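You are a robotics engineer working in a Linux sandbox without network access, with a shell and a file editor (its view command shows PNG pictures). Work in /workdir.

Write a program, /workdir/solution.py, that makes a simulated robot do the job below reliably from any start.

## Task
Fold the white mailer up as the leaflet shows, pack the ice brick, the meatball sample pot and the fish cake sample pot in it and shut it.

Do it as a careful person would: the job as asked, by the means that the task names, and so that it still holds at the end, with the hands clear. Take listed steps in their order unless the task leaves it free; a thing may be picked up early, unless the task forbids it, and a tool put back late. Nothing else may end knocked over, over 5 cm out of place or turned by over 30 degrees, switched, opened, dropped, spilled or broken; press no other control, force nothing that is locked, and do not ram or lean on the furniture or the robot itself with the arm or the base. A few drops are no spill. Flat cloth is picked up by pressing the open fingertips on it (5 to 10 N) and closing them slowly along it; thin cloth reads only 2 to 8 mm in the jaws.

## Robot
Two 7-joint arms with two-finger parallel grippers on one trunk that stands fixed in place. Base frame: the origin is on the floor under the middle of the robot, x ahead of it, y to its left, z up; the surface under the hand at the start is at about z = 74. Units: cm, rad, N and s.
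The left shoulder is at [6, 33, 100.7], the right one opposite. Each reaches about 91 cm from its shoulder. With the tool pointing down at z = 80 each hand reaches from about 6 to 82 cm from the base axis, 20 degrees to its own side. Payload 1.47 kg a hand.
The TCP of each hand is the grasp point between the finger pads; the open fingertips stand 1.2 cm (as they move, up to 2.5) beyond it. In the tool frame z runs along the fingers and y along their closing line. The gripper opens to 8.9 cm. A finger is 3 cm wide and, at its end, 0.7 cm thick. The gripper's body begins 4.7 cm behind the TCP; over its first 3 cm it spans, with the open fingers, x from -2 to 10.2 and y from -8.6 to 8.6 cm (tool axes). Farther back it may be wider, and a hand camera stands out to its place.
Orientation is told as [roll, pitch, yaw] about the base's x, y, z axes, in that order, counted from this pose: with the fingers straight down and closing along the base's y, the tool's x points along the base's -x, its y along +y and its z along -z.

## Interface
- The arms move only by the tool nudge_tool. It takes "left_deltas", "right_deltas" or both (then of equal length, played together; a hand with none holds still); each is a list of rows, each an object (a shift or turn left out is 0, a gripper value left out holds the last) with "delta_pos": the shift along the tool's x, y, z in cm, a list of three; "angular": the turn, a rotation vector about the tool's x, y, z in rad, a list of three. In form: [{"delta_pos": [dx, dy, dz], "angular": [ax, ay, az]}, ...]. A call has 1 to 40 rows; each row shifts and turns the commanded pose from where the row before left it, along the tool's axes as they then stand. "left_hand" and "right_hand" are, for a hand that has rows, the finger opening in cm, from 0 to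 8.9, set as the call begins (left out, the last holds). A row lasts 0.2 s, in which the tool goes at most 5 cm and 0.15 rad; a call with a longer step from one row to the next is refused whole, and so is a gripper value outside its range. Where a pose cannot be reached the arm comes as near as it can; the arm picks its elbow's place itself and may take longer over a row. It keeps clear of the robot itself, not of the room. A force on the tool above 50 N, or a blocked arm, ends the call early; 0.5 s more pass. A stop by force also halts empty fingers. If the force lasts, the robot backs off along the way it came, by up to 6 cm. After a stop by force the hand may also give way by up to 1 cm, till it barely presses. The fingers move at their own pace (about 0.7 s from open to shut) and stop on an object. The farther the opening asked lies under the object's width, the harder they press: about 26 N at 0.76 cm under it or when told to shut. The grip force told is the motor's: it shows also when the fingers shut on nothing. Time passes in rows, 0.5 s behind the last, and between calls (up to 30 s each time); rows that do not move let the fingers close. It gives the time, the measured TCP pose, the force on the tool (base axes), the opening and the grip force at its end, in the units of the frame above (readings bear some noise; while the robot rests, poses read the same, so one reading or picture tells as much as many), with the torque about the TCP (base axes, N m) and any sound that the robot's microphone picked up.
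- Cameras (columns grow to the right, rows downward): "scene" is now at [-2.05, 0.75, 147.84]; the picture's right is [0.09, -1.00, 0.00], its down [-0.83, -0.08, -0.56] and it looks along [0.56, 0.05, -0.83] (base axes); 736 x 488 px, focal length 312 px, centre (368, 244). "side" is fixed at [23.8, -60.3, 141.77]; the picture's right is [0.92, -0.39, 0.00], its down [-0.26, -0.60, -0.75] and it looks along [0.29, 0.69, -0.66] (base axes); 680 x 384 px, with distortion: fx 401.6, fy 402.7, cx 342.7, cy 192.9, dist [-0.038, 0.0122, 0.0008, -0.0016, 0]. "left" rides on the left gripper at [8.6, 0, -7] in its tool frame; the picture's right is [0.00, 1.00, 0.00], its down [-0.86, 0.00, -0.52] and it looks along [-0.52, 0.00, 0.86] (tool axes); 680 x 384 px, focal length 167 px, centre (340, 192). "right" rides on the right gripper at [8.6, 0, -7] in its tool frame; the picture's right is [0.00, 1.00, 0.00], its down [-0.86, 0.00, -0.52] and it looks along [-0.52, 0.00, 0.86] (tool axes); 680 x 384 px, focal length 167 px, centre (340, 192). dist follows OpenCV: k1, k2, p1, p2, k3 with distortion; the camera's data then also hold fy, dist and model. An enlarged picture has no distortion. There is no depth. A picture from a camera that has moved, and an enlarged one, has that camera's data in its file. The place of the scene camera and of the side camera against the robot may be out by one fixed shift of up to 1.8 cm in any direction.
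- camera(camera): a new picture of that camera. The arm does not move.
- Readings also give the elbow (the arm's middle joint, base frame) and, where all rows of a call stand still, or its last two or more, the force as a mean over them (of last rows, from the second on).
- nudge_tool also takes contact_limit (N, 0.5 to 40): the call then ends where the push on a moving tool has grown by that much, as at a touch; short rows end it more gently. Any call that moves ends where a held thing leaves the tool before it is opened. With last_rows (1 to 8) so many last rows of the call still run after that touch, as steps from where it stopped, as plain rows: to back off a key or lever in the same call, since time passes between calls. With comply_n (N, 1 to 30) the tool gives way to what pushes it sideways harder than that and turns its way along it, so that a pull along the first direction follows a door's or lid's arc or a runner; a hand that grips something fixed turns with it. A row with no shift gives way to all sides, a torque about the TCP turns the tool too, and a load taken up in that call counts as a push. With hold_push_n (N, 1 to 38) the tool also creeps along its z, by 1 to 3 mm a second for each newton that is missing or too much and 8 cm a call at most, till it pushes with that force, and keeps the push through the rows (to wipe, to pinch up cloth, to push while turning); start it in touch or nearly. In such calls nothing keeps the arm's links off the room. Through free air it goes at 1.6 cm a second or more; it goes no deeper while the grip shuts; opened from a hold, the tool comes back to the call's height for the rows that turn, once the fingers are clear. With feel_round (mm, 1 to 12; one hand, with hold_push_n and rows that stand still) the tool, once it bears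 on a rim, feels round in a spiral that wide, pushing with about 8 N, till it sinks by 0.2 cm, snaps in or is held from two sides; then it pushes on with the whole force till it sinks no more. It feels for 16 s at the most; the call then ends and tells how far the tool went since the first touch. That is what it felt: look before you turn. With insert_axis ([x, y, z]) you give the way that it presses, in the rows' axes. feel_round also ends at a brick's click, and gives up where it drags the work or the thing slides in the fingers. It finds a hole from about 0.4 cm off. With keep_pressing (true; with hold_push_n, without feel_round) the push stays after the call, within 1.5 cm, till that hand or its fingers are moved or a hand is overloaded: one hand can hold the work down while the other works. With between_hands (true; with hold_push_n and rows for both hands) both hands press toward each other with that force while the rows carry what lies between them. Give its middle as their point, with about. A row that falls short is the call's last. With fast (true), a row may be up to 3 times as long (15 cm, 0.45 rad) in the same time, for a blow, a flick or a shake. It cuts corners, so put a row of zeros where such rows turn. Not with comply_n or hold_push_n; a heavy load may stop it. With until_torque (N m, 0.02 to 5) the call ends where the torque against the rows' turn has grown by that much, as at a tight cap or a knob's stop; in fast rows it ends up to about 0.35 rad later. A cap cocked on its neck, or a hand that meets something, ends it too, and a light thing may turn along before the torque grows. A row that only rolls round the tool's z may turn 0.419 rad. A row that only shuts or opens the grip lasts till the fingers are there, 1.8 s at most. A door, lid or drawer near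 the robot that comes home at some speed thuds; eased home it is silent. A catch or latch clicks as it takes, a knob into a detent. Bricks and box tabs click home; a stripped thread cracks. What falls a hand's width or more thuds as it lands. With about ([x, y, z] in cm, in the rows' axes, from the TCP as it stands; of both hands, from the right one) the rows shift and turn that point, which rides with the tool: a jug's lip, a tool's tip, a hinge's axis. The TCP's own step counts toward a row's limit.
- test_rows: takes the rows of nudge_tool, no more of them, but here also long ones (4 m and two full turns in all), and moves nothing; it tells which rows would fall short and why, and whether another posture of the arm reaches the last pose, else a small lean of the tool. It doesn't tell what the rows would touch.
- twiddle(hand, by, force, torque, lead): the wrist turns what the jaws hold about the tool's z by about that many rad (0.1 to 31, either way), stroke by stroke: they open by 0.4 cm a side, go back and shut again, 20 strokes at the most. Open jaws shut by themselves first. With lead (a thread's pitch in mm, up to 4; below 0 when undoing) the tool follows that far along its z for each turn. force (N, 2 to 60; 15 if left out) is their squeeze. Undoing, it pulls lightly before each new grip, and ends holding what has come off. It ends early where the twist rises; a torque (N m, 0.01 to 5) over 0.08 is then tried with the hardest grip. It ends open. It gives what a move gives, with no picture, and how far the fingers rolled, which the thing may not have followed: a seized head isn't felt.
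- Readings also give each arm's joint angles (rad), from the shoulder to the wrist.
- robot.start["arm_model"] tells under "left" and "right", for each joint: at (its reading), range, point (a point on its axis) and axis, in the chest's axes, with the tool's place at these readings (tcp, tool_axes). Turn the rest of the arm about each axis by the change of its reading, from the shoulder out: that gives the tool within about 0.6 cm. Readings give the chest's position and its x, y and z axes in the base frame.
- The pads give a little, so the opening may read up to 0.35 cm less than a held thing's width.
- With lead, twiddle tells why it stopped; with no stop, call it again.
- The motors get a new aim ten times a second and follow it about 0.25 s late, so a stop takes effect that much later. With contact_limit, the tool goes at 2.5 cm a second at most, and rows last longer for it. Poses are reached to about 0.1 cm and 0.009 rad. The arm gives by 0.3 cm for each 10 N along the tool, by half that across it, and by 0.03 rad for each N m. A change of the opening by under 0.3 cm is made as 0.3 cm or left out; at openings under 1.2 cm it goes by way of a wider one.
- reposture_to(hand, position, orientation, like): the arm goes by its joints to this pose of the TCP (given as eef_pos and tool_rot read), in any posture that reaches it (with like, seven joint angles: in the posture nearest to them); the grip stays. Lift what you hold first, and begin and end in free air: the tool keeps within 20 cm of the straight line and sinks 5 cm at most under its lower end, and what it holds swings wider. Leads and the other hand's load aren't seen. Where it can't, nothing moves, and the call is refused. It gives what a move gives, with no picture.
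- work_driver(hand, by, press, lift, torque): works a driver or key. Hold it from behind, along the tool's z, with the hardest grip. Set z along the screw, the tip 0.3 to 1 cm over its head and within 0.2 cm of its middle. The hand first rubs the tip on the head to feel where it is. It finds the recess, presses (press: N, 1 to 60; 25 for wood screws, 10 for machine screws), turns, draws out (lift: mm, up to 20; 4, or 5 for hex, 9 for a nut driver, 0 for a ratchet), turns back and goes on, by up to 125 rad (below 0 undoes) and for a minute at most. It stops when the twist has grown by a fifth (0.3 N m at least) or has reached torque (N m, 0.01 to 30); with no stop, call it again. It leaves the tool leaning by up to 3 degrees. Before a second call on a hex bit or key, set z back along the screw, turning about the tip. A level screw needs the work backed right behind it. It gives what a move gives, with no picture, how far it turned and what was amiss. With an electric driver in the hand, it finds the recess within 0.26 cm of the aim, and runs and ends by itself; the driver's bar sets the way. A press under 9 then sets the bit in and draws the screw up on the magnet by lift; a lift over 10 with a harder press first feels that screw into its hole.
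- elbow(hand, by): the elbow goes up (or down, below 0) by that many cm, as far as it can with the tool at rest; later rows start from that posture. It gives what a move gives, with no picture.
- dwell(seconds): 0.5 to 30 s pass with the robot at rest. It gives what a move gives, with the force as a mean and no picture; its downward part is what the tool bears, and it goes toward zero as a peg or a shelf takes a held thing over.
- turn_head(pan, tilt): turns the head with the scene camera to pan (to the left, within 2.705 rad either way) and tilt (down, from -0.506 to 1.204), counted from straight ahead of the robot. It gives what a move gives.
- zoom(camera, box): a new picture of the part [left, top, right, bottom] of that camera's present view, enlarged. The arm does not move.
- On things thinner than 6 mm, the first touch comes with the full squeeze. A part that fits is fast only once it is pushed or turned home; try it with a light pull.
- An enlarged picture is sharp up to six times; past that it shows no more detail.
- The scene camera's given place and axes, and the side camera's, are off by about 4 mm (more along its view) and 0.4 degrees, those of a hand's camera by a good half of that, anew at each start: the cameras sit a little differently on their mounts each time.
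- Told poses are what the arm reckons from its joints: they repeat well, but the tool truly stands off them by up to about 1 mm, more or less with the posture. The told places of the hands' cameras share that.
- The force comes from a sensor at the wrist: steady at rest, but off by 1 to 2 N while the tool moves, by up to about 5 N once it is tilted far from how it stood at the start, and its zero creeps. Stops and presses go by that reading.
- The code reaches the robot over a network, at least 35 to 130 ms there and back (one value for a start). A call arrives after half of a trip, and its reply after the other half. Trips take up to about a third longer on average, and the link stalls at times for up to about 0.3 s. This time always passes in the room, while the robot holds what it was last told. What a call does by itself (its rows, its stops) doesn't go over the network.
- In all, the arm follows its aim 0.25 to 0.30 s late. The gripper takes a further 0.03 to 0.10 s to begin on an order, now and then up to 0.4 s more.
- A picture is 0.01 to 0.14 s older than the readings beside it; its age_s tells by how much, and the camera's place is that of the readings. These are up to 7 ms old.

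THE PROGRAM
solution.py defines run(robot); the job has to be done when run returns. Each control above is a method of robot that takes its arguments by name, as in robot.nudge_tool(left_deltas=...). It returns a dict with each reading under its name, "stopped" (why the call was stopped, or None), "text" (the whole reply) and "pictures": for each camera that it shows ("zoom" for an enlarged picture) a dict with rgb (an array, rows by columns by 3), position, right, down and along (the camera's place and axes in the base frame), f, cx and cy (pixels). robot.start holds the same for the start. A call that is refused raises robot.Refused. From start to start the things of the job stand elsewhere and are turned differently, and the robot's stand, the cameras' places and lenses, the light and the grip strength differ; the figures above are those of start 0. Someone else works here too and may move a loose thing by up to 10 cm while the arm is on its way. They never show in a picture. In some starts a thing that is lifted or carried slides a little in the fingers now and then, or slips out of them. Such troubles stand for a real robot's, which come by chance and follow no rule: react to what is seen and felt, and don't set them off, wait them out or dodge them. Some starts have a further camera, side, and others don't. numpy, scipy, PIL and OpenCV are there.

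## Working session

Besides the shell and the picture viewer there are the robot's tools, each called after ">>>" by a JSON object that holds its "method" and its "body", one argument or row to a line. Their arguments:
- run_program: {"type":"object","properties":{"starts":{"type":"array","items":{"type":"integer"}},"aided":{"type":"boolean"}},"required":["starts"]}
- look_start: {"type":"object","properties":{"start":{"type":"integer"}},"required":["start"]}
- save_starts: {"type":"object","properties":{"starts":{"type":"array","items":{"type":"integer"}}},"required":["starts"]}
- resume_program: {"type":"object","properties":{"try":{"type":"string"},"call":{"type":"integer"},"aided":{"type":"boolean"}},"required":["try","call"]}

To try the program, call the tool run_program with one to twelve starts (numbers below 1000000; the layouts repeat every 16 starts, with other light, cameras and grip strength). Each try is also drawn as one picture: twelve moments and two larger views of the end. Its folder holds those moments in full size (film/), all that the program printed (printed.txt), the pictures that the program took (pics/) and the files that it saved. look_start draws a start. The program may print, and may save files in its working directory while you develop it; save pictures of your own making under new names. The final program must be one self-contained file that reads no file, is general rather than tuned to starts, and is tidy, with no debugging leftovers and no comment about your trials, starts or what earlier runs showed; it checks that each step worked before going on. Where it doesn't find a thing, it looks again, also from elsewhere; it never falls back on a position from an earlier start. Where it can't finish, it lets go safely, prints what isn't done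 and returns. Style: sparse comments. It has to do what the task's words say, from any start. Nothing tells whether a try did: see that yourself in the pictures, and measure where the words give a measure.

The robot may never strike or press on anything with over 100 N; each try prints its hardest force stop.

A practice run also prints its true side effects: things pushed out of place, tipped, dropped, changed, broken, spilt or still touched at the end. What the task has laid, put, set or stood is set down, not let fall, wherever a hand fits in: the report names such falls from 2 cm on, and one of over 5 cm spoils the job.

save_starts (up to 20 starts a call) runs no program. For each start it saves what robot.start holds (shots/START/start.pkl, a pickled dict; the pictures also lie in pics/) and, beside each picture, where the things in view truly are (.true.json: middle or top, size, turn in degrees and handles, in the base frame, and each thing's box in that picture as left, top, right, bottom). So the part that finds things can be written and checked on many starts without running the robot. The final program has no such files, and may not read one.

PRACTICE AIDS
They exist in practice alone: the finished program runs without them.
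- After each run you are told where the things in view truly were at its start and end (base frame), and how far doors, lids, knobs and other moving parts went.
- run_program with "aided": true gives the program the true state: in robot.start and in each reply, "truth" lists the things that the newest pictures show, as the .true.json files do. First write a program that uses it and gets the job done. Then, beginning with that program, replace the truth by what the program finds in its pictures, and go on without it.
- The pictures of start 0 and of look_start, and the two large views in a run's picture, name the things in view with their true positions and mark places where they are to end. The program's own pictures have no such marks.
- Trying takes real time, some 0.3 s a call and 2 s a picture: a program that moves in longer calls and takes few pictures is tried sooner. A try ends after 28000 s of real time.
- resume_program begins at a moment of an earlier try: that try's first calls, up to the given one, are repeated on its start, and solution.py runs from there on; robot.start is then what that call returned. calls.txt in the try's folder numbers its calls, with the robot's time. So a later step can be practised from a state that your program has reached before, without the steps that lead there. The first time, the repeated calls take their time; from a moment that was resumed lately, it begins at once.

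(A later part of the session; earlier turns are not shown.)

```bash
cd /workdir && cat src/f_job.py src/z_dev.py; cat dev/mk.sh dev/q.sh dev/qq.sh dev/full.py
```

```text
class Job:
    def __init__(self, robot):
        self.arms = Arms(robot)
        self.eyes = Eyes(self.arms)
        self.mailer = Mailer(Frame(52, 0, self.arms.table, 0))
        self.places = {}

    @property
    def box(self):
        return self.mailer.frame

    @property
    def angles(self):
        return self.mailer.angles

    def look(self, creases=None, *hands):
        self.eyes.track(self.mailer, creases or {}, ['scene'] + [hand.name for hand in hands])

    def all_views(self):
        return [self.eyes.whole(camera) for camera in ('scene', 'left', 'right')]

    def go_home(self):
        for hand in self.arms.hands:
            hand.home()

    def survey(self):
        self.go_home()
        views = self.all_views()
        self.eyes.seek(self.mailer, views[0], 28, np.arange(0, 360, 5))
        fit(self.mailer, views[:1], cameras=['scene'], reaches=(1, 0.6, 0.4))
        near = [self.eyes.round(self.mailer, view.camera, 4) for view in views]
        if fit(self.mailer, near, cameras=self.eyes.errors, reaches=(2.5, 2.5, 1.5, 1, 0.5, 0.3)) < 0.4:
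            raise Trouble('the blank is not to be seen')
        self.top = table_top(self.mailer, views)
        middle = self.top[np.abs(self.top[:, 1]) < 45]
        self.edge = np.percentile([middle[middle[:, 1] == y, 0].min() for y in np.unique(middle[:, 1])], 30) - 1
        self.flat_goal = Frame(self.edge + 12, 0, self.arms.table, 0 if cos(self.box.yaw) > 0 else 180)
        self.work_goal = Frame(max(self.edge + 12, 42), 0, self.arms.table, 90)
        for thing in THINGS:
            self.places[thing] = self.eyes.spot(thing, views, self.arms.table, self.box.origin, 60)
        print('edge', self.edge, 'places', self.places.values())

    def is_clear(self, points, room):
        """Whether a thing may wait at these points: out of the way of the blank and the hands, and in reach."""
        clear = np.linalg.norm(np.abs(points[:, :2]) - self.arms.left.shoulder[:2], axis=1) < 60
        for goal in (self.flat_goal, self.work_goal):
            clear &= (np.abs(points[:, 0] - goal.origin[0]) > 10 + room) | (np.abs(points[:, 1]) > 36 + room)
        for frame in slide_path(self.box, self.flat_goal):
            for *_, outline in PANELS.values():
                clear &= ~within(outline, frame.local(points)[:, :2], room)
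        return clear

    def free_spot(self, thing):
        centre = self.places[thing][0]
        spots = self.top[self.is_clear(self.top, 7) & (self.top[:, 1] * centre[1] > 0)]
        crowd = np.array([len(near) for near in spatial.cKDTree(self.top).query_ball_point(spots, 5)])
        cost = np.linalg.norm(spots - centre, axis=1) + 5 * (crowd.max() - crowd)
        for other, (place, _) in self.places.items():
            cost += 500 * (np.linalg.norm(spots - place, axis=1) < 11) * (other is not thing)
        return np.r_[spots[cost.argmin(), :2], self.arms.table]

    def camera_side(self, thing):
        """The way the hand faces to take a thing: along the brick, or so that the fingers miss the others."""
        centre, axis = self.places[thing]
        if thing is BRICK:
            return axis
        others = np.array([place for other, (place, _) in self.places.items() if other is not thing])
        ways = [turn([0, 0, angle]) @ AHEAD for angle in (0, 30, -30, 60, -60, 90)]
        return max(ways, key=lambda way: min(6, *(np.linalg.norm(others - centre - np.cross(UP, way) * s, axis=1).min() for s in (4.5, -4.5))))

    def pick_up(self, thing, lean=0, ahead=0):
        for _ in range(5):
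            centre, camera = self.places[thing][0], self.camera_side(thing)
            hand = self.arms.on(centre[1])
            hand.go(shifted(grasp_pose(hand, thing, centre, camera, lean, ahead), UP * 9), width=thing.width + 2.6, settle=2)
            seen = self.eyes.spot(thing, [self.eyes.whole(hand.name)], self.arms.table, centre)
            if seen is None:
                raise Trouble(f'the {thing.name} is not to be seen')
            self.places[thing] = seen
            if np.linalg.norm(seen[0] - centre) > 2:
                continue
            grasp = grasp_pose(hand, thing, seen[0], self.camera_side(thing), lean, ahead)
            hand.go(shifted(grasp, UP * 3), step=2.5)
            if hand.go(grasp, step=0.5, contact_limit=8):
                hand.grip(thing.width - 0.8, 5)
                if abs(hand.width - thing.width) < 0.5:
                    return hand
                hand.grip(thing.width + 2.6)
            hand.by(UP * 8)
        raise Trouble(f'the {thing.name} could not be taken')

    def make_room(self):
        for thing in THINGS:
            if not self.is_clear(self.places[thing][0][None], 5)[0]:
                hand = self.pick_up(thing)
                spot = self.free_spot(thing)
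                print('park', thing.name, spot)
                pose = grasp_pose(hand, thing, spot, AHEAD)
                hand.go(shifted(hand.goal, UP * 3.2), shifted(pose, UP * 3.2), shifted(pose, UP), step=3, carrying=True)
                set_down(hand, thing, pose)
                self.places[thing] = spot, AHEAD
                hand.by(UP * 7)
        self.go_home()

    def place_blank(self):
        goal = self.flat_goal
        for _ in range(4):
            self.look()
            if np.linalg.norm(self.box.origin - goal.origin) < 2 and abs(wrap(self.box.yaw - goal.yaw)) < 6:
                return self.eyes.calibrate(self.mailer)
            self.arms.move({hand: [drag_pose(hand, self.box, goal, self.box, 12)] for hand in self.arms.hands}, width=0)
            drag_blank(self.arms, self.box, goal)
            self.go_home()
        raise Trouble('the blank could not be slid into place')

    def stand_back_wall(self):
        overfold = 149
        for _ in range(5):
            if self.angles['back'] < 40:
                raise_back_wall(self.arms, self.box)
            else:
                overfold_back_wall(self.arms, self.box, overfold)
                overfold += 0.1
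            self.look({'back': (0, 105), 'lid': (0, 0), 'tuck': (0, 0)})
            if self.angles['back'] > 84:
                return
            if overfold > 149:
                overfold = min(overfold + (86.5 - self.angles['back']) * 1.9, 165)
        raise Trouble('the back wall does not stand')

    def stand_front_wall(self):
        overfold = 136
        for _ in range(3):
            fold_front_wall(self.arms, self.box, self.angles['back'], overfold)
            self.go_home()
            self.look({'back': (60, 105), 'front': (0, 100)})
            if self.angles['front'] > 62:
                return
            overfold += 5
        raise Trouble('the front wall does not stand')

    def turn_to_work(self):
        goal = self.work_goal
        for _ in range(3):
            carry_by_front(self.arms.on(-self.box.v[1]), self.box, goal)
            self.mailer.frame = goal
            for hand in self.arms.hands:
                stand_by(hand, goal)
            self.look({'back': (60, 105), 'front': (50, 100)}, *self.arms.hands)
            if np.linalg.norm(self.box.origin - goal.origin) < 3 and abs(wrap(self.box.yaw - goal.yaw)) < 8:
                return
        raise Trouble('the mailer could not be turned')

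    def hold_front(self, holder, hand):
        pinch_front(holder, self.box)
        self.angles['front'] = 90
        self.look({'back': (60, 105)}, hand)

    def overfold(self, creases, fold, aim, wanted, hand):
        """Folds each crease to `aim`, and farther as long as it springs back to less than `wanted`."""
        aims = dict.fromkeys(creases, aim)
        for _ in range(3):
            for crease, angle in aims.items():
                fold(crease, angle)
            stand_by(hand, self.box)
            self.look(dict.fromkeys(creases, (-15, 110)), hand)
            aims = {crease: min(angle + np.clip(wanted + 4 - self.angles[crease], 0, 8) * 1.6, aim + 14)
                    for crease, angle in aims.items() if self.angles[crease] < wanted}
            if not aims:
                return
        if min(self.angles[crease] for crease in aims) < wanted - 10:
            raise Trouble('a flap does not stay folded')

    def fold_ears(self):
        left, right = self.arms.hands
        for hand, holder in ((left, right), (right, left)):
            def fold(crease, angle):
                wall = crease[0].split()[0]
                fold_ear(hand, self.box, 1 if wall == 'back' else -1, self.angles[wall], angle)

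            self.hold_front(holder, hand)
            self.overfold([('back ear', hand.side), ('front ear', hand.side)], fold, 156, 85, hand)
            if holder is right:
                release_front(holder, self.box)
                self.look({'back': (60, 105), 'front': (60, 100)}, left, right)

    def fold_sides(self):
        left, right = self.arms.hands
        for hand, holder, far in ((right, left, 20.4), (left, right, 9.47)):
            s = hand.side
            if hand is left:
                self.hold_front(holder, hand)
            raise_side(hand, holder, self.box, far)
            if hand is right:
                erect_back(hand, self.box)
            self.look({('outer', s): (0, 70), 'back': (60, 105)}, hand)
            roll_side(hand, self.box)
            self.angles.update({('outer', s): 90, ('top', s): 88, ('inner', s): 92, ('back ear', s): 90, ('front ear', s): 90})
            release_front(holder, self.box)
            self.look({'back': (80, 95), 'front': (80, 95), ('outer', s): (30, 90)}, left, right)

    def pack(self, thing):
        lowered, final, lean, ahead = BERTHS[thing]
        hand, box = self.pick_up(thing, lean, ahead), self.box
        s = hand.side

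        def over(place, height):
            return grasp_pose(hand, thing, box(*place, CARD + height), -box.v, lean, ahead)

        hand.go(shifted(hand.goal, UP * 3.2), over((s * 18, -2), 3), over((s * 15, -2), 6.3), over((lowered[0], -1.5), 6.3),
                over(lowered, 4), step=3, settle=2, carrying=True)
        seen = self.eyes.spot(thing, [self.eyes.whole(hand.name)], box(0, 0, CARD + 4)[2], box(*lowered))
        print('in hand', seen and (box.local(seen[0])[:2] - lowered, heading(seen[1])))
        hand.go(over(lowered, 0.5), step=1.5, carrying=True)
        set_down(hand, thing, over(final, 0))
        hand.go(over((final[0], -1.5), 9), settle=2)
        seen = self.eyes.spot(thing, [self.eyes.whole(hand.name)], box(0, 0, CARD)[2], box(*final))
        print('in box', seen and (box.local(seen[0])[:2] - final, heading(seen[1])))
        self.places[thing] = box(*final), AHEAD
        stand_by(hand, box)
        self.look({}, *self.arms.hands)

    def fold_lid_flaps(self):
        left, right = self.arms.hands
        pinch_level(right, self.box, self.box(-6.2, 5.15, 11.5), 0)
        self.look({'lid': (0, 0)}, left)
        self.overfold(['tuck'], lambda _, angle: fold_tuck(left, self.box, angle), 130, 70, left)
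        self.overfold([('wing', 1)], lambda _, angle: fold_wing(left, self.box, angle), 148, 87, left)
        pinch_tuck(left, self.box)
        release_level(right, self.box)
        self.overfold([('wing', -1)], lambda _, angle: fold_wing(right, self.box, angle), 148, 87, right)
        hold_side(right, self.box)
        release_tuck(left, self.box)
        stand_by(left, self.box)

    def shut(self):
        left, right = self.arms.hands
        self.look({'lid': (0, 0), 'tuck': (60, 90)}, left)
        shut_lid(left, self.box, self.angles['lid'])
        let_go(right)
        right.by(-self.box.u * 5 + UP * 5)
        for hand in self.arms.hands:
            stand_by(hand, self.box)
        self.look({'lid': (0, 95)}, left, right)
        self.go_home()

    def steps(self):
        yield 'survey', self.survey
        yield 'room', self.make_room
        yield 'place', self.place_blank
        yield 'back', self.stand_back_wall
        yield 'front', self.stand_front_wall
        yield 'turn', self.turn_to_work
        yield 'ears', self.fold_ears
        yield 'sides', self.fold_sides
        for thing in THINGS:
            yield thing.name, lambda: self.pack(thing)
        yield 'flaps', self.fold_lid_flaps
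        yield 'shut', self.shut


import builtins,pickle,traceback
np.set_printoptions(precision=2,suppress=True,linewidth=200)
_log=open('log.txt','w')
def print(*a,**k):
    builtins.print(*a,file=_log,**k);_log.flush()
T={}
_note=Arms.note
CALLS=[BASE-1]
STATES={}
def _n(self,r):
    CALLS[0]+=1
    for t in r.get('truth',None) or []:
        if isinstance(t,dict): T[t['name'].replace('white mailer ','')]=dict(t,call=CALLS[0])
    ex=[l for l in r.get('text','').split('\n') if 'heard' in l]
    if ex: print(CALLS[0],'NOTE',ex)
    if r.get('stopped'): print(CALLS[0],'STOP',r['stopped'][:100])
    return _note(self,r)
Arms.note=_n
NAMES={'front':'front wall','back':'back wall','lid':'lid','tuck':'tuck flap'}
for _s,_w in ((1,'right'),(-1,'left')):
    for _k,_v in {'front ear':'front ear','back ear':'back ear','wing':'lid wing','outer':'outer wall','top':'wall top','inner':'inner wall'}.items(): NAMES[_k,_s]=f'{_w} {_v}'
def short(k): return ''.join(w[0] for w in k.split()).upper() if k!='lid' else 'lid'
def sh(A,tag='',only=None):
    if not VERBOSE: return
    m=T.get('white mailer',{})
    print(CALLS[0],tag,'L',A.left.read('contact_force').round(1),'R',A.right.read('contact_force').round(1),m.get('centre'),m.get('yaw'),m.get('tilt'),' '.join('%s=%.0f'%(short(k),v['now']) for k,v in sorted(T.items()) if 'now' in v and abs(v['now'])>2 and v['call']==CALLS[0] and (only is None or short(k) in only)))
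def bw(): return ''
DATA=[]
_close,_whole,_track,_spot=Eyes.close,Eyes.whole,Eyes.track,Eyes.spot
def _rec(f):
    def g(self,camera,*a):
        v=f(self,camera,*a);v.key=(CALLS[0],camera);return v
    return g
Eyes.close=_rec(_close);Eyes.whole=_rec(_whole)
def _t(self,m,creases,cameras):
    c0=CALLS[0];before=(m.frame.origin.copy(),m.frame.yaw,dict(m.angles));err=None
    try: _track(self,m,creases,cameras)
    except Trouble as e: err=e
    t=T.get('white mailer')
    DATA.append(dict(calls=(c0,CALLS[0]),before=before,creases=creases,cameras=cameras,errors=copy.deepcopy(self.errors),truth=copy.deepcopy(T)))
    sup=np.sum(list(m.support.values()),0)
    s=f'{CALLS[0]} look {m.frame.origin[:2]} {m.frame.yaw:.1f} q={sup[0]/max(sup[1],1):.2f}'
    if t:
        d=m.frame.origin[:2]-t['centre'][:2];s+=f' err {d} {wrap(m.frame.yaw-t["yaw"]):.1f}'
    for k in creases:
        u=T.get(NAMES[k]);s+=f' {short(NAMES[k])}={m.angles[k]:.0f}'+(f'({u["now"]:.0f}{"" if u["call"]>c0 else "?"})' if u else '')+'[%d/%d]'%m.support[k]
    print(s,err or '')
    if t and CHEAT:
        if np.linalg.norm(d)>.35 or err: m.frame=Frame(*t['centre'][:2],m.frame.origin[2],t['yaw']);print('CHEAT pose')
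        for k in creases:
            u=T.get(NAMES[k])
            if u and u['call']>c0 and abs(u['now']-m.angles[k])>6: m.angles[k]=u['now'];print('CHEAT',k)
    elif err: raise err
Eyes.track=_t
def _s(self,thing,views,level,*a):
    r=_spot(self,thing,views,level,*a);t=T.get(thing.name)
    print(CALLS[0],'spot',thing.name[:4],r and (r[0][:2],round(heading(r[1]))),t and r and ('err',r[0][:2]-t['centre'][:2],t['yaw']))
    return r
Eyes.spot=_s
_cal=Eyes.calibrate
def _c(self,m):
    _cal(self,m);t=T.get('white mailer');print('calibrated',self.errors,m.frame.origin,m.frame.yaw,t and (t['centre'],t['yaw']))
Eyes.calibrate=_c
def keep(J,stage):
    A=J.arms
    STATES[CALLS[0]]=pickle.dumps((stage,[(h.goal,h.rest,h.zero) for h in A.hands],T,A.table,J.eyes.errors,
        {k:(dict(vars(v[0]),rgb=None,grey=None,slopes={},error=None),v[1],v[2]) for k,v in J.eyes.mounts.items()},
        (J.box.origin,J.box.yaw,J.angles),{t.name:p for t,p in J.places.items()},
        {k:((v.origin,v.yaw) if isinstance(v,Frame) else v.astype(np.float16) if k=='top' else v) for k,v in vars(J).items() if k not in('arms','eyes','mailer','places')}))
def restore(J):
    A=J.arms
    stage,hs,t,A.table,errors,mounts,(o,y,an),pl,extra=pickle.loads(STATE);T.update(t)
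    for h,(g,r,z) in zip(A.hands,hs): h.goal=g;h.rest=r;h.zero=z
    J.eyes.errors=errors
    for k,(d,a,b) in mounts.items():
        v=View.__new__(View);vars(v).update(d);v.error=errors[k];J.eyes.mounts[k]=v,a,b
    J.mailer=Mailer(Frame(*o,y),an);J.places={t:pl[t.name] for t in THINGS if t.name in pl}
    for k,v in extra.items(): setattr(J,k,Frame(*v[0],v[1]) if k.endswith('goal') else v.astype(float) if k=='top' else v)
    return stage
def run(robot):
    J=Job(robot);stage=restore(J) if STATE else None
    J.arms.note(robot.start)
    try:
        if 'main' in globals(): main(J)
        else:
            for name,step in J.steps():
                if stage not in (None,name): continue
                stage=None;keep(J,name);print('==',name,CALLS[0],J.arms.last['t'])
                if name==STOP: break
                step()
    except Trouble as e: print('TROUBLE',e);sh(J.arms)
    except Exception: print(traceback.format_exc())
    keep(J,'end');pickle.dump(STATES,open('state.pkl','wb'));pickle.dump(DATA,open('looks.pkl','wb'))
#!/bin/bash
# mk.sh main [try call]
cd /workdir
( cat src/[a-y]_*.py; python3 - "$2" "$3" <<'P'
import sys,glob,pickle
st=None;n=int(sys.argv[2] or 0)
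if sys.argv[1]:
    f=glob.glob(f'/workdir/runs/{sys.argv[1]}*/state.pkl')
    if f: st=pickle.load(open(f[0],'rb')).get(n)
    if st is None: print('no state',file=sys.stderr)
print(f'\nBASE={n}\nSTATE={st!r}')
P
cat src/z_dev.py dev/$1.py ) > solution.py; python3 -m py_compile solution.py; rm -f /tmp/a.png
#!/bin/bash
/workdir/dev/lg.sh ${1:-60} | sed -e 's/ [LR][BF]E=-1\b//g' -e 's/, 74\.[12]\]/]/' -e "s/  */ /g" -e "s/ [LR][IO]W=[12]\b//g" -e "s/ [LR]WT=[12]\b//g"; [ -n "$2" ] && python3 /workdir/dev/mont.py last 'pics/*zoom.png' $2 ${3:-0.65} 2>/dev/null
true
#!/bin/bash
/workdir/dev/q.sh $@ | sed -e 's/ [LR][BF]E=[0-9]*//g' -e 's/ [LR][IO]W=[0-9]*//g' -e 's/ [LR]WT=[0-9]*//g' | cut -c1-250
VERBOSE=True;CHEAT=True;STOP=None
```

```bash
cd /workdir && cat src/b_vision.py src/b_zeyes.py
```

```text
class View:
    """A picture and its camera. `error` is the camera's true shift and turn, in its own axes."""

    def __init__(self, camera, picture, error):
        self.camera, self.error = camera, error
        self.rgb = np.ascontiguousarray(picture['rgb'], np.uint8)
        self.told = np.array(picture['position']), np.array([picture[k] for k in ('right', 'down', 'along')])
        self.f, self.centre = picture['f'], np.array([picture['cx'], picture['cy']]) - 0.5
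        self.size = np.array(self.rgb.shape[1::-1])
        self.grey = cv2.GaussianBlur(self.rgb.mean(2).astype(np.float32), (0, 0), 0.9)
        self.slopes = {}

    @property
    def position(self):
        return self.told[0] + self.error[:3] @ self.told[1]

    @property
    def axes(self):
        return turn(self.error[3:]) @ self.told[1]

    def project(self, points):
        d = (points - self.position) @ self.axes.T
        return self.centre + self.f * d[..., :2] / np.maximum(d[..., 2:], 1)

    def scale(self, points):
        return self.f / np.maximum((points - self.position) @ self.axes[2], 1)

    def on_level(self, pixels, z):
        rays = np.concatenate([(pixels - self.centre) / self.f, np.ones(pixels.shape[:-1] + (1,))], -1) @ self.axes
        return self.position + rays * (z - self.position[2]) / np.minimum(rays[..., 2:], -1e-3)

    def shows(self, pixels, margin=3):
        return np.all((pixels > margin) & (pixels < self.size - 1 - margin), -1)

    def falling(self, pixels, normals, blur):
        """From -1 to 1: how clearly the picture gets darker along `normals`."""
        blur = max(round(blur), 1)
        if blur not in self.slopes:
            soft = cv2.GaussianBlur(np.log(self.grey + 20), (0, 0), blur)
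            slope = np.stack(np.gradient(soft)[::-1], -1) * blur
            self.slopes[blur] = slope / (np.linalg.norm(slope, axis=-1, keepdims=True) + 0.04)
        at = np.clip(np.rint(pixels).astype(int), 0, self.size - 1)
        return -(self.slopes[blur][at[..., 1], at[..., 0]] * normals).sum(-1) * self.shows(pixels)


def within(outline, points, margin=0.):
    """Whether the points lie in the convex outline, grown by `margin`."""
    corners = np.array(outline)
    return (points @ sides(corners).T - (corners * sides(corners)).sum(1)).max(-1) < margin


def sides(corners):
    along = np.roll(corners, -1, 0) - corners
    normals = along[:, ::-1] * [1, -1] / np.linalg.norm(along, axis=1, keepdims=True)
    return normals * np.sign(((corners - corners.mean(0)) * normals).sum(1, keepdims=True))


def rim_samples():
    """Points round every panel: panel, flat place, outward normal, and the panel beyond if it is a crease."""
    samples = []
    for i, (*_, outline) in enumerate(PANELS.values()):
        corners = np.array(outline)
        for a, b, normal in zip(corners, np.roll(corners, -1, 0), sides(corners)):
            count = int(np.linalg.norm(b - a) / 0.6)
            for point in a + (b - a) * (np.arange(count)[:, None] + 0.5) / max(count, 1):
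                beyond = [j for j, (*_, other) in enumerate(PANELS.values()) if j != i and within(other, point + normal * 0.05)]
                if abs(point[0]) > 1.2 or point[1] > -10:
                    samples.append((i, (*point, 0), (*normal, 0), beyond[0] if beyond else -1))
    return [np.array(column) for column in zip(*samples)]


PANEL, FLAT, NORMAL, BEYOND = rim_samples()


class Outline:
    """The edges of the mailer's faces that a view should show."""

    def __init__(self, mailer, view):
        self.view = view
        rots, shifts = map(np.array, zip(*mailer.placements().values()))
        eyes = np.einsum('pij,pi->pj', rots, view.position - shifts)
        facing = np.sign(eyes[:, 2])
        flat = FLAT + (NORMAL * (BEYOND >= 0)[:, None] + UP * facing[PANEL, None]) * CARD / 2
        points = np.einsum('nij,nj->ni', rots[PANEL], flat) + shifts[PANEL]
        seen = (BEYOND < 0) | (facing[PANEL] < 0) & (facing[BEYOND] > 0)
        seen &= (np.abs(eyes[:, 2]) > 0.12 * np.linalg.norm(eyes, axis=1))[PANEL] & view.shows(view.project(points))
        for j, (*_, outline) in enumerate(PANELS.values()):
            local = (points - shifts[j]) @ rots[j]
            part = local[:, 2:] / (local[:, 2:] - eyes[j, 2])
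            seen &= ~((part[:, 0] > 0) & (part[:, 0] < 1) & (PANEL != j) & (BEYOND != j)
                      & within(outline, (local + (eyes[j] - local) * part)[:, :2], 0.15))
        self.panel, self.flat, self.points = PANEL[seen], flat[seen], points[seen]
        self.outward = np.einsum('nij,nj->ni', rots[self.panel], NORMAL[seen])
        self.along = np.cross(self.outward, rots[self.panel, :, 2])
        self.scale = view.scale(self.points)

    def in_picture(self, rot=np.eye(3), shift=0):
        pixels, ahead, out = (self.view.project((self.points + d * 0.1) @ rot.T + shift) for d in (0, self.along, self.outward))
        normals = (ahead - pixels)[..., ::-1] * [1, -1]
        normals *= np.sign(((out - pixels) * normals).sum(-1, keepdims=True)) / (np.linalg.norm(normals, axis=-1, keepdims=True) + 1e-9)
        return pixels, normals

    def evidence(self, blur, *placing):
        return self.view.falling(*self.in_picture(*placing), blur * np.median(self.scale) if len(self.scale) else 1)

    def match(self, reach):
        """Looks up to `reach` across each edge for a step from bright to dark."""
        pixels, self.normals = self.in_picture()
        span = np.maximum(self.scale * reach, 2.5)[:, None]
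        steps = np.arange(-int(span.max(initial=0)) - 3, int(span.max(initial=0)) + 4)
        line = pixels[:, None] + self.normals[:, None] * steps[:, None]
        profile = sum(ndimage.map_coordinates(self.view.grey, (line + self.normals[:, None, ::-1] * [k, -k]).T[::-1], order=1, mode='nearest').T
                      for k in (-1.5, 0, 1.5))
        fall = profile[:, :-2] - profile[:, 2:]
        strength = np.minimum(fall / (profile[:, :-2] + 30), 0.2)[:, 1:-1]
        peak = (fall[:, 1:-1] >= fall[:, :-2]) & (fall[:, 1:-1] > fall[:, 2:]) & (strength > 0.035) & (np.abs(steps[2:-2]) <= span)
        best = np.argmax(peak * strength * np.exp(-(steps[2:-2] / span) ** 2), 1)
        row = np.arange(len(best))
        a, b, c = (fall[row, best + k] for k in range(3))
        self.found = peak[row, best]
        self.target = pixels + self.normals * (steps[2 + best] + 0.5 * (a - c) / np.minimum(a - 2 * b + c, -1e-6))[:, None]

    def misses(self, placements):
        rots, shifts = placements
        points = np.einsum('nij,nj->ni', rots[self.panel], self.flat) + shifts[self.panel]
        return np.where(self.found, ((self.view.project(points) - self.target) * self.normals).sum(1) / self.scale, 0)


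def fit(mailer, views, creases=(), cameras=(), reaches=(1.0, 0.5, 0.3, 0.2)):
    """Moves the model, the named creases and the named cameras till the edges meet those in the views.
    Notes for each panel how many of its edge points should be seen and how many are."""
    errors = {view.camera: view.error for view in views if view.camera in cameras}
    start = np.r_[mailer.frame.origin, mailer.frame.yaw, [mailer.angles[name] for name in creases]]
    prior = np.concatenate([start] + [np.zeros(6) for _ in errors])
    spread = np.concatenate([[5, 5, 1 if cameras else 1e-3, 20], [20] * len(creases)]
                            + [[1] * 3 + [0.4] * 3 if camera == 'scene' else [0.25] * 6 for camera in errors])
    x = np.concatenate([start, *errors.values()])

    def put(x):
        mailer.frame = Frame(*x[:4])
        mailer.angles.update(zip(creases, x[4:]))
        for error, values in zip(errors.values(), x[len(start):].reshape(-1, 6)):
            error[:] = values
        return tuple(map(np.array, zip(*mailer.placements().values())))

    def misses(x):
        placements = put(x)
        return np.concatenate([outline.misses(placements) for outline in outlines])

    for reach in reaches:
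        outlines = [Outline(mailer, view) for view in views]
        for outline in outlines:
            outline.match(reach)
        miss = misses(x)
        slope = np.array([(misses(x + d) - miss) / 0.01 for d in np.eye(len(x)) * 0.01]).T
        change = np.zeros(len(x))
        for tolerance in np.geomspace(reach, reach / 5, 6):
            weight = 1 / (1 + ((miss + slope @ change) / tolerance) ** 2) ** 2 / 0.1 ** 2
            change = -np.linalg.solve(slope.T * weight @ slope + np.diag(spread ** -2.), slope.T * weight @ miss + (x - prior) / spread ** 2)
        x = x + change
        put(x)
    met = (np.abs(misses(x)) < 0.11) & np.concatenate([outline.found for outline in outlines])
    panel = np.concatenate([outline.panel for outline in outlines])
    mailer.support = {name: (int(met[panel == i].sum()), int((panel == i).sum())) for i, name in enumerate(PANELS)}
    return met.sum() / max(len(met), 50)


def search(mailer, view, shifts, turns, blur):
    """The best few places for the mailer as it is folded, among these shifts and turns."""
    outline, centre = Outline(mailer, view), mailer.frame.origin
    for name in ('points', 'along', 'outward'):
        setattr(outline, name, getattr(outline, name)[::3])
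    ranked = []
    for angle in turns:
        rot = turn([0, 0, angle])
        scores = outline.evidence(blur, rot, (centre - rot @ centre + shifts)[:, None]).mean(1)
        ranked.append((scores.max(), angle, shifts[scores.argmax()]))
    ranked.sort(key=lambda entry: -entry[0])
    return [Mailer(Frame(*(centre + shift), mailer.frame.yaw + angle), mailer.angles) for _, angle, shift in ranked[:6]]


def grid(x, y, step):
    return np.array([(a, b, 0) for a in np.arange(-x, x + 0.01, step) for b in np.arange(-y, y + 0.01, step)])


def scan(mailer, views, crease, angles):
    """Sets one crease to the angle that the views bear out best."""
    def score(angle):
        mailer.angles[crease] = angle
        return sum((Outline(mailer, view).evidence(0.2) - 0.3).sum() for view in views)

    mailer.angles[crease] = max([mailer.angles[crease], *angles], key=score)


def solid(thing):
    """Points round the coloured part of a thing that stands on the origin with its length along x."""
    radius, low = (0.5, 0.2) if thing is BRICK else (thing.width / 2, 1.6)
    ways = np.array([(cos(a), sin(a)) for a in np.arange(7.5, 360, 15)])
    ring = ways * radius + np.sign(ways) * (np.array([thing.length, thing.width]) / 2 - radius)
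    return np.array([(*point, z) for point in ring for z in (low, thing.height)])


def sightings(thing, view, level):
    """Patches of the thing's colour and shape: how well each fits, where it stands, and its long axis."""
    hue, saturation, value = np.moveaxis(cv2.cvtColor(cv2.blur(view.rgb, (2, 2)).astype(np.float32) / 255, cv2.COLOR_RGB2HSV), -1, 0)
    mask = ((hue > thing.hues[0]) & (hue < thing.hues[1]) & (saturation > 0.45) & (value > 0.12)).astype(np.uint8)
    ways = np.array([(cos(a), sin(a)) for a in range(0, 360, 10)]).T
    shape, found = solid(thing), []
    for contour in cv2.findContours(cv2.morphologyEx(mask, cv2.MORPH_CLOSE, np.ones((3, 3))), cv2.RETR_EXTERNAL, cv2.CHAIN_APPROX_SIMPLE)[0]:
        hull = cv2.convexHull(contour)[:, 0] - 0.5
        flat = view.on_level(hull, level + thing.height)[:, :2].astype(np.float32)
        if len(hull) < 5 or not 0.3 < cv2.contourArea(flat) / (thing.width * thing.length) < 2.5:
            continue
        centre, (a, b), angle = cv2.minAreaRect(flat)
        scale = view.scale(np.array([*centre, level]))

        def misses(x):
            pixels = view.project(shape @ turn([0, 0, x[2]]).T + [*x[:2], level])
            return ((pixels @ ways).max(0) - (hull @ ways).max(0) - 0.5) / scale

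        best = min((optimize.least_squares(misses, [*centre, yaw], loss='cauchy', f_scale=0.15, x_scale=[1, 1, 15])
                    for yaw in ((angle, angle + 90) if thing is BRICK else (0,))), key=lambda result: result.cost)
        found.append((np.abs(best.fun).mean(), np.array([*best.x[:2], level]), turn([0, 0, wrap(2 * best.x[2]) / 2]) @ AHEAD))
    return sorted((entry for entry in found if entry[0] < 0.45), key=lambda entry: entry[0])


def table_top(mailer, views):
    """The points of a 1 cm grid that lie on the bare table round the blank."""
    points = grid(50, 70, 1).reshape(101, 141, 3) + [60, 0, mailer.frame.origin[2]]
    local = mailer.frame.local(points)[..., :2]
    blank = np.any([within(outline, local, 1) for *_, outline in PANELS.values()], 0)
    ring = ndimage.binary_dilation(blank, iterations=4) & ~blank
    top = np.zeros(blank.shape, bool)
    for view in views:
        pixels = view.project(points)
        shown = view.shows(pixels)
        if (ring & shown).sum() < 100:
            continue
        colour = np.log(cv2.remap(cv2.blur(view.rgb, (3, 3)), pixels.astype(np.float32), None, cv2.INTER_LINEAR) + 5.)
        colour -= np.median(colour[ring & shown], 0)
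        light = colour.mean(-1)
        alike = shown & (np.ptp(colour, axis=-1) < 0.22) & (light > -0.7) & (light < 0.45)
        labels, _ = ndimage.label(ndimage.binary_opening(alike & (ndimage.morphological_gradient(light, 2) < 0.2), iterations=2))
        top |= np.isin(labels, labels[ring & (labels > 0)])
    return points[top]


class Eyes:
    def __init__(self, arms):
        self.arms = arms
        self.errors = {camera: np.zeros(6) for camera in ('scene', 'left', 'right')}
        self.mounts = {}

    def carrier(self, camera):
        if camera == 'scene':
            return np.zeros(3), np.eye(3)
        pose = getattr(self.arms, camera).measured()
        return tcp(pose), axes(pose)

    def whole(self, camera):
        view = View(camera, self.arms.note(self.arms.robot.camera(camera=camera))['pictures'][camera], self.errors[camera])
        place, rot = self.carrier(camera)
        self.mounts[camera] = view, (view.told[0] - place) @ rot, view.told[1] @ rot
        return view

    def close(self, camera, points):
        """An enlarged picture that holds these points."""
        view, offset, way = self.mounts[camera]
        place, rot = self.carrier(camera)
        view = copy.copy(view)
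        view.told = place + rot @ offset, way @ rot.T
        pixels = view.project(points)
        low, high = np.clip(pixels.min(0), 0, view.size - 60), np.clip(pixels.max(0), 0, view.size)
        box = [int(n) for n in (*low, *np.maximum(high, low + 60))]
        return View(camera, self.arms.note(self.arms.robot.zoom(camera=camera, box=box))['pictures']['zoom'], self.errors[camera])

    def round(self, mailer, camera, margin=3):
        return self.close(camera, (mailer.corners()[:, None] + grid(margin, margin, 2 * margin)).reshape(-1, 3))

    def seek(self, mailer, view, reach, turns):
        """Searches a wide view for the mailer as it is folded."""
        places = search(mailer, view, grid(reach, reach, 1.5), turns, 0.8)
        mailer.frame = max(places, key=lambda place: fit(place, [view], reaches=(1.5, 1, 0.6, 0.4))).frame

    def track(self, mailer, creases, cameras):
        """Measures the mailer's place, and each of `creases` within its range of angles."""
        for again in (False, True):
            if again:
                self.seek(mailer, self.whole('scene'), 15, np.arange(-45, 46, 5))
            views = [self.round(mailer, camera) for camera in cameras]
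            fit(mailer, views, reaches=(1.2, 0.6))
            for name, (low, high) in creases.items():
                scan(mailer, views, name, np.arange(low, high + 1, 1.5 if name == 'back' else 3))
            if fit(mailer, views, list(creases), reaches=(0.8, 0.5, 0.3, 0.2)) > 0.4:
                return
        raise Trouble('the mailer is not to be seen')

    def calibrate(self, mailer):
        """Views of the flat blank from opposite sides tell how each camera sits on its mount."""
        for _ in range(3):
            self.track(mailer, {}, ['scene'])
            before, views = mailer.corners(), []
            for hand in self.arms.hands:
                for camera in (AHEAD, np.cross(UP, AHEAD) * hand.side, -AHEAD):
                    hand.go(hand.pose(mailer.frame(0, 4, 22) + [0, 4 * hand.side, 0], camera), width=8.9)
                    self.arms.dwell(0.5)
                    views.append(self.round(mailer, hand.name, 1.5))
                hand.home()
            views.append(self.round(mailer, 'scene'))
            if fit(mailer, views[-1:]) > 0.5 and np.abs(mailer.corners() - before).max() < 0.2:
                fit(mailer, views, cameras=self.errors, reaches=(1, 0.6, 0.4, 0.3, 0.2))
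                self.arms.table = mailer.frame.origin[2]
                return
        raise Trouble('the blank does not lie still')

    def spot(self, thing, views, level, near=None, within=15):
        """Where the thing stands and its long axis, or None."""
        found = [entry for view in views for entry in sightings(thing, view, level)
                 if near is None or np.linalg.norm((entry[1] - near)[:2]) < within]
        return min(found, key=lambda entry: entry[0])[1:] if found else None
```

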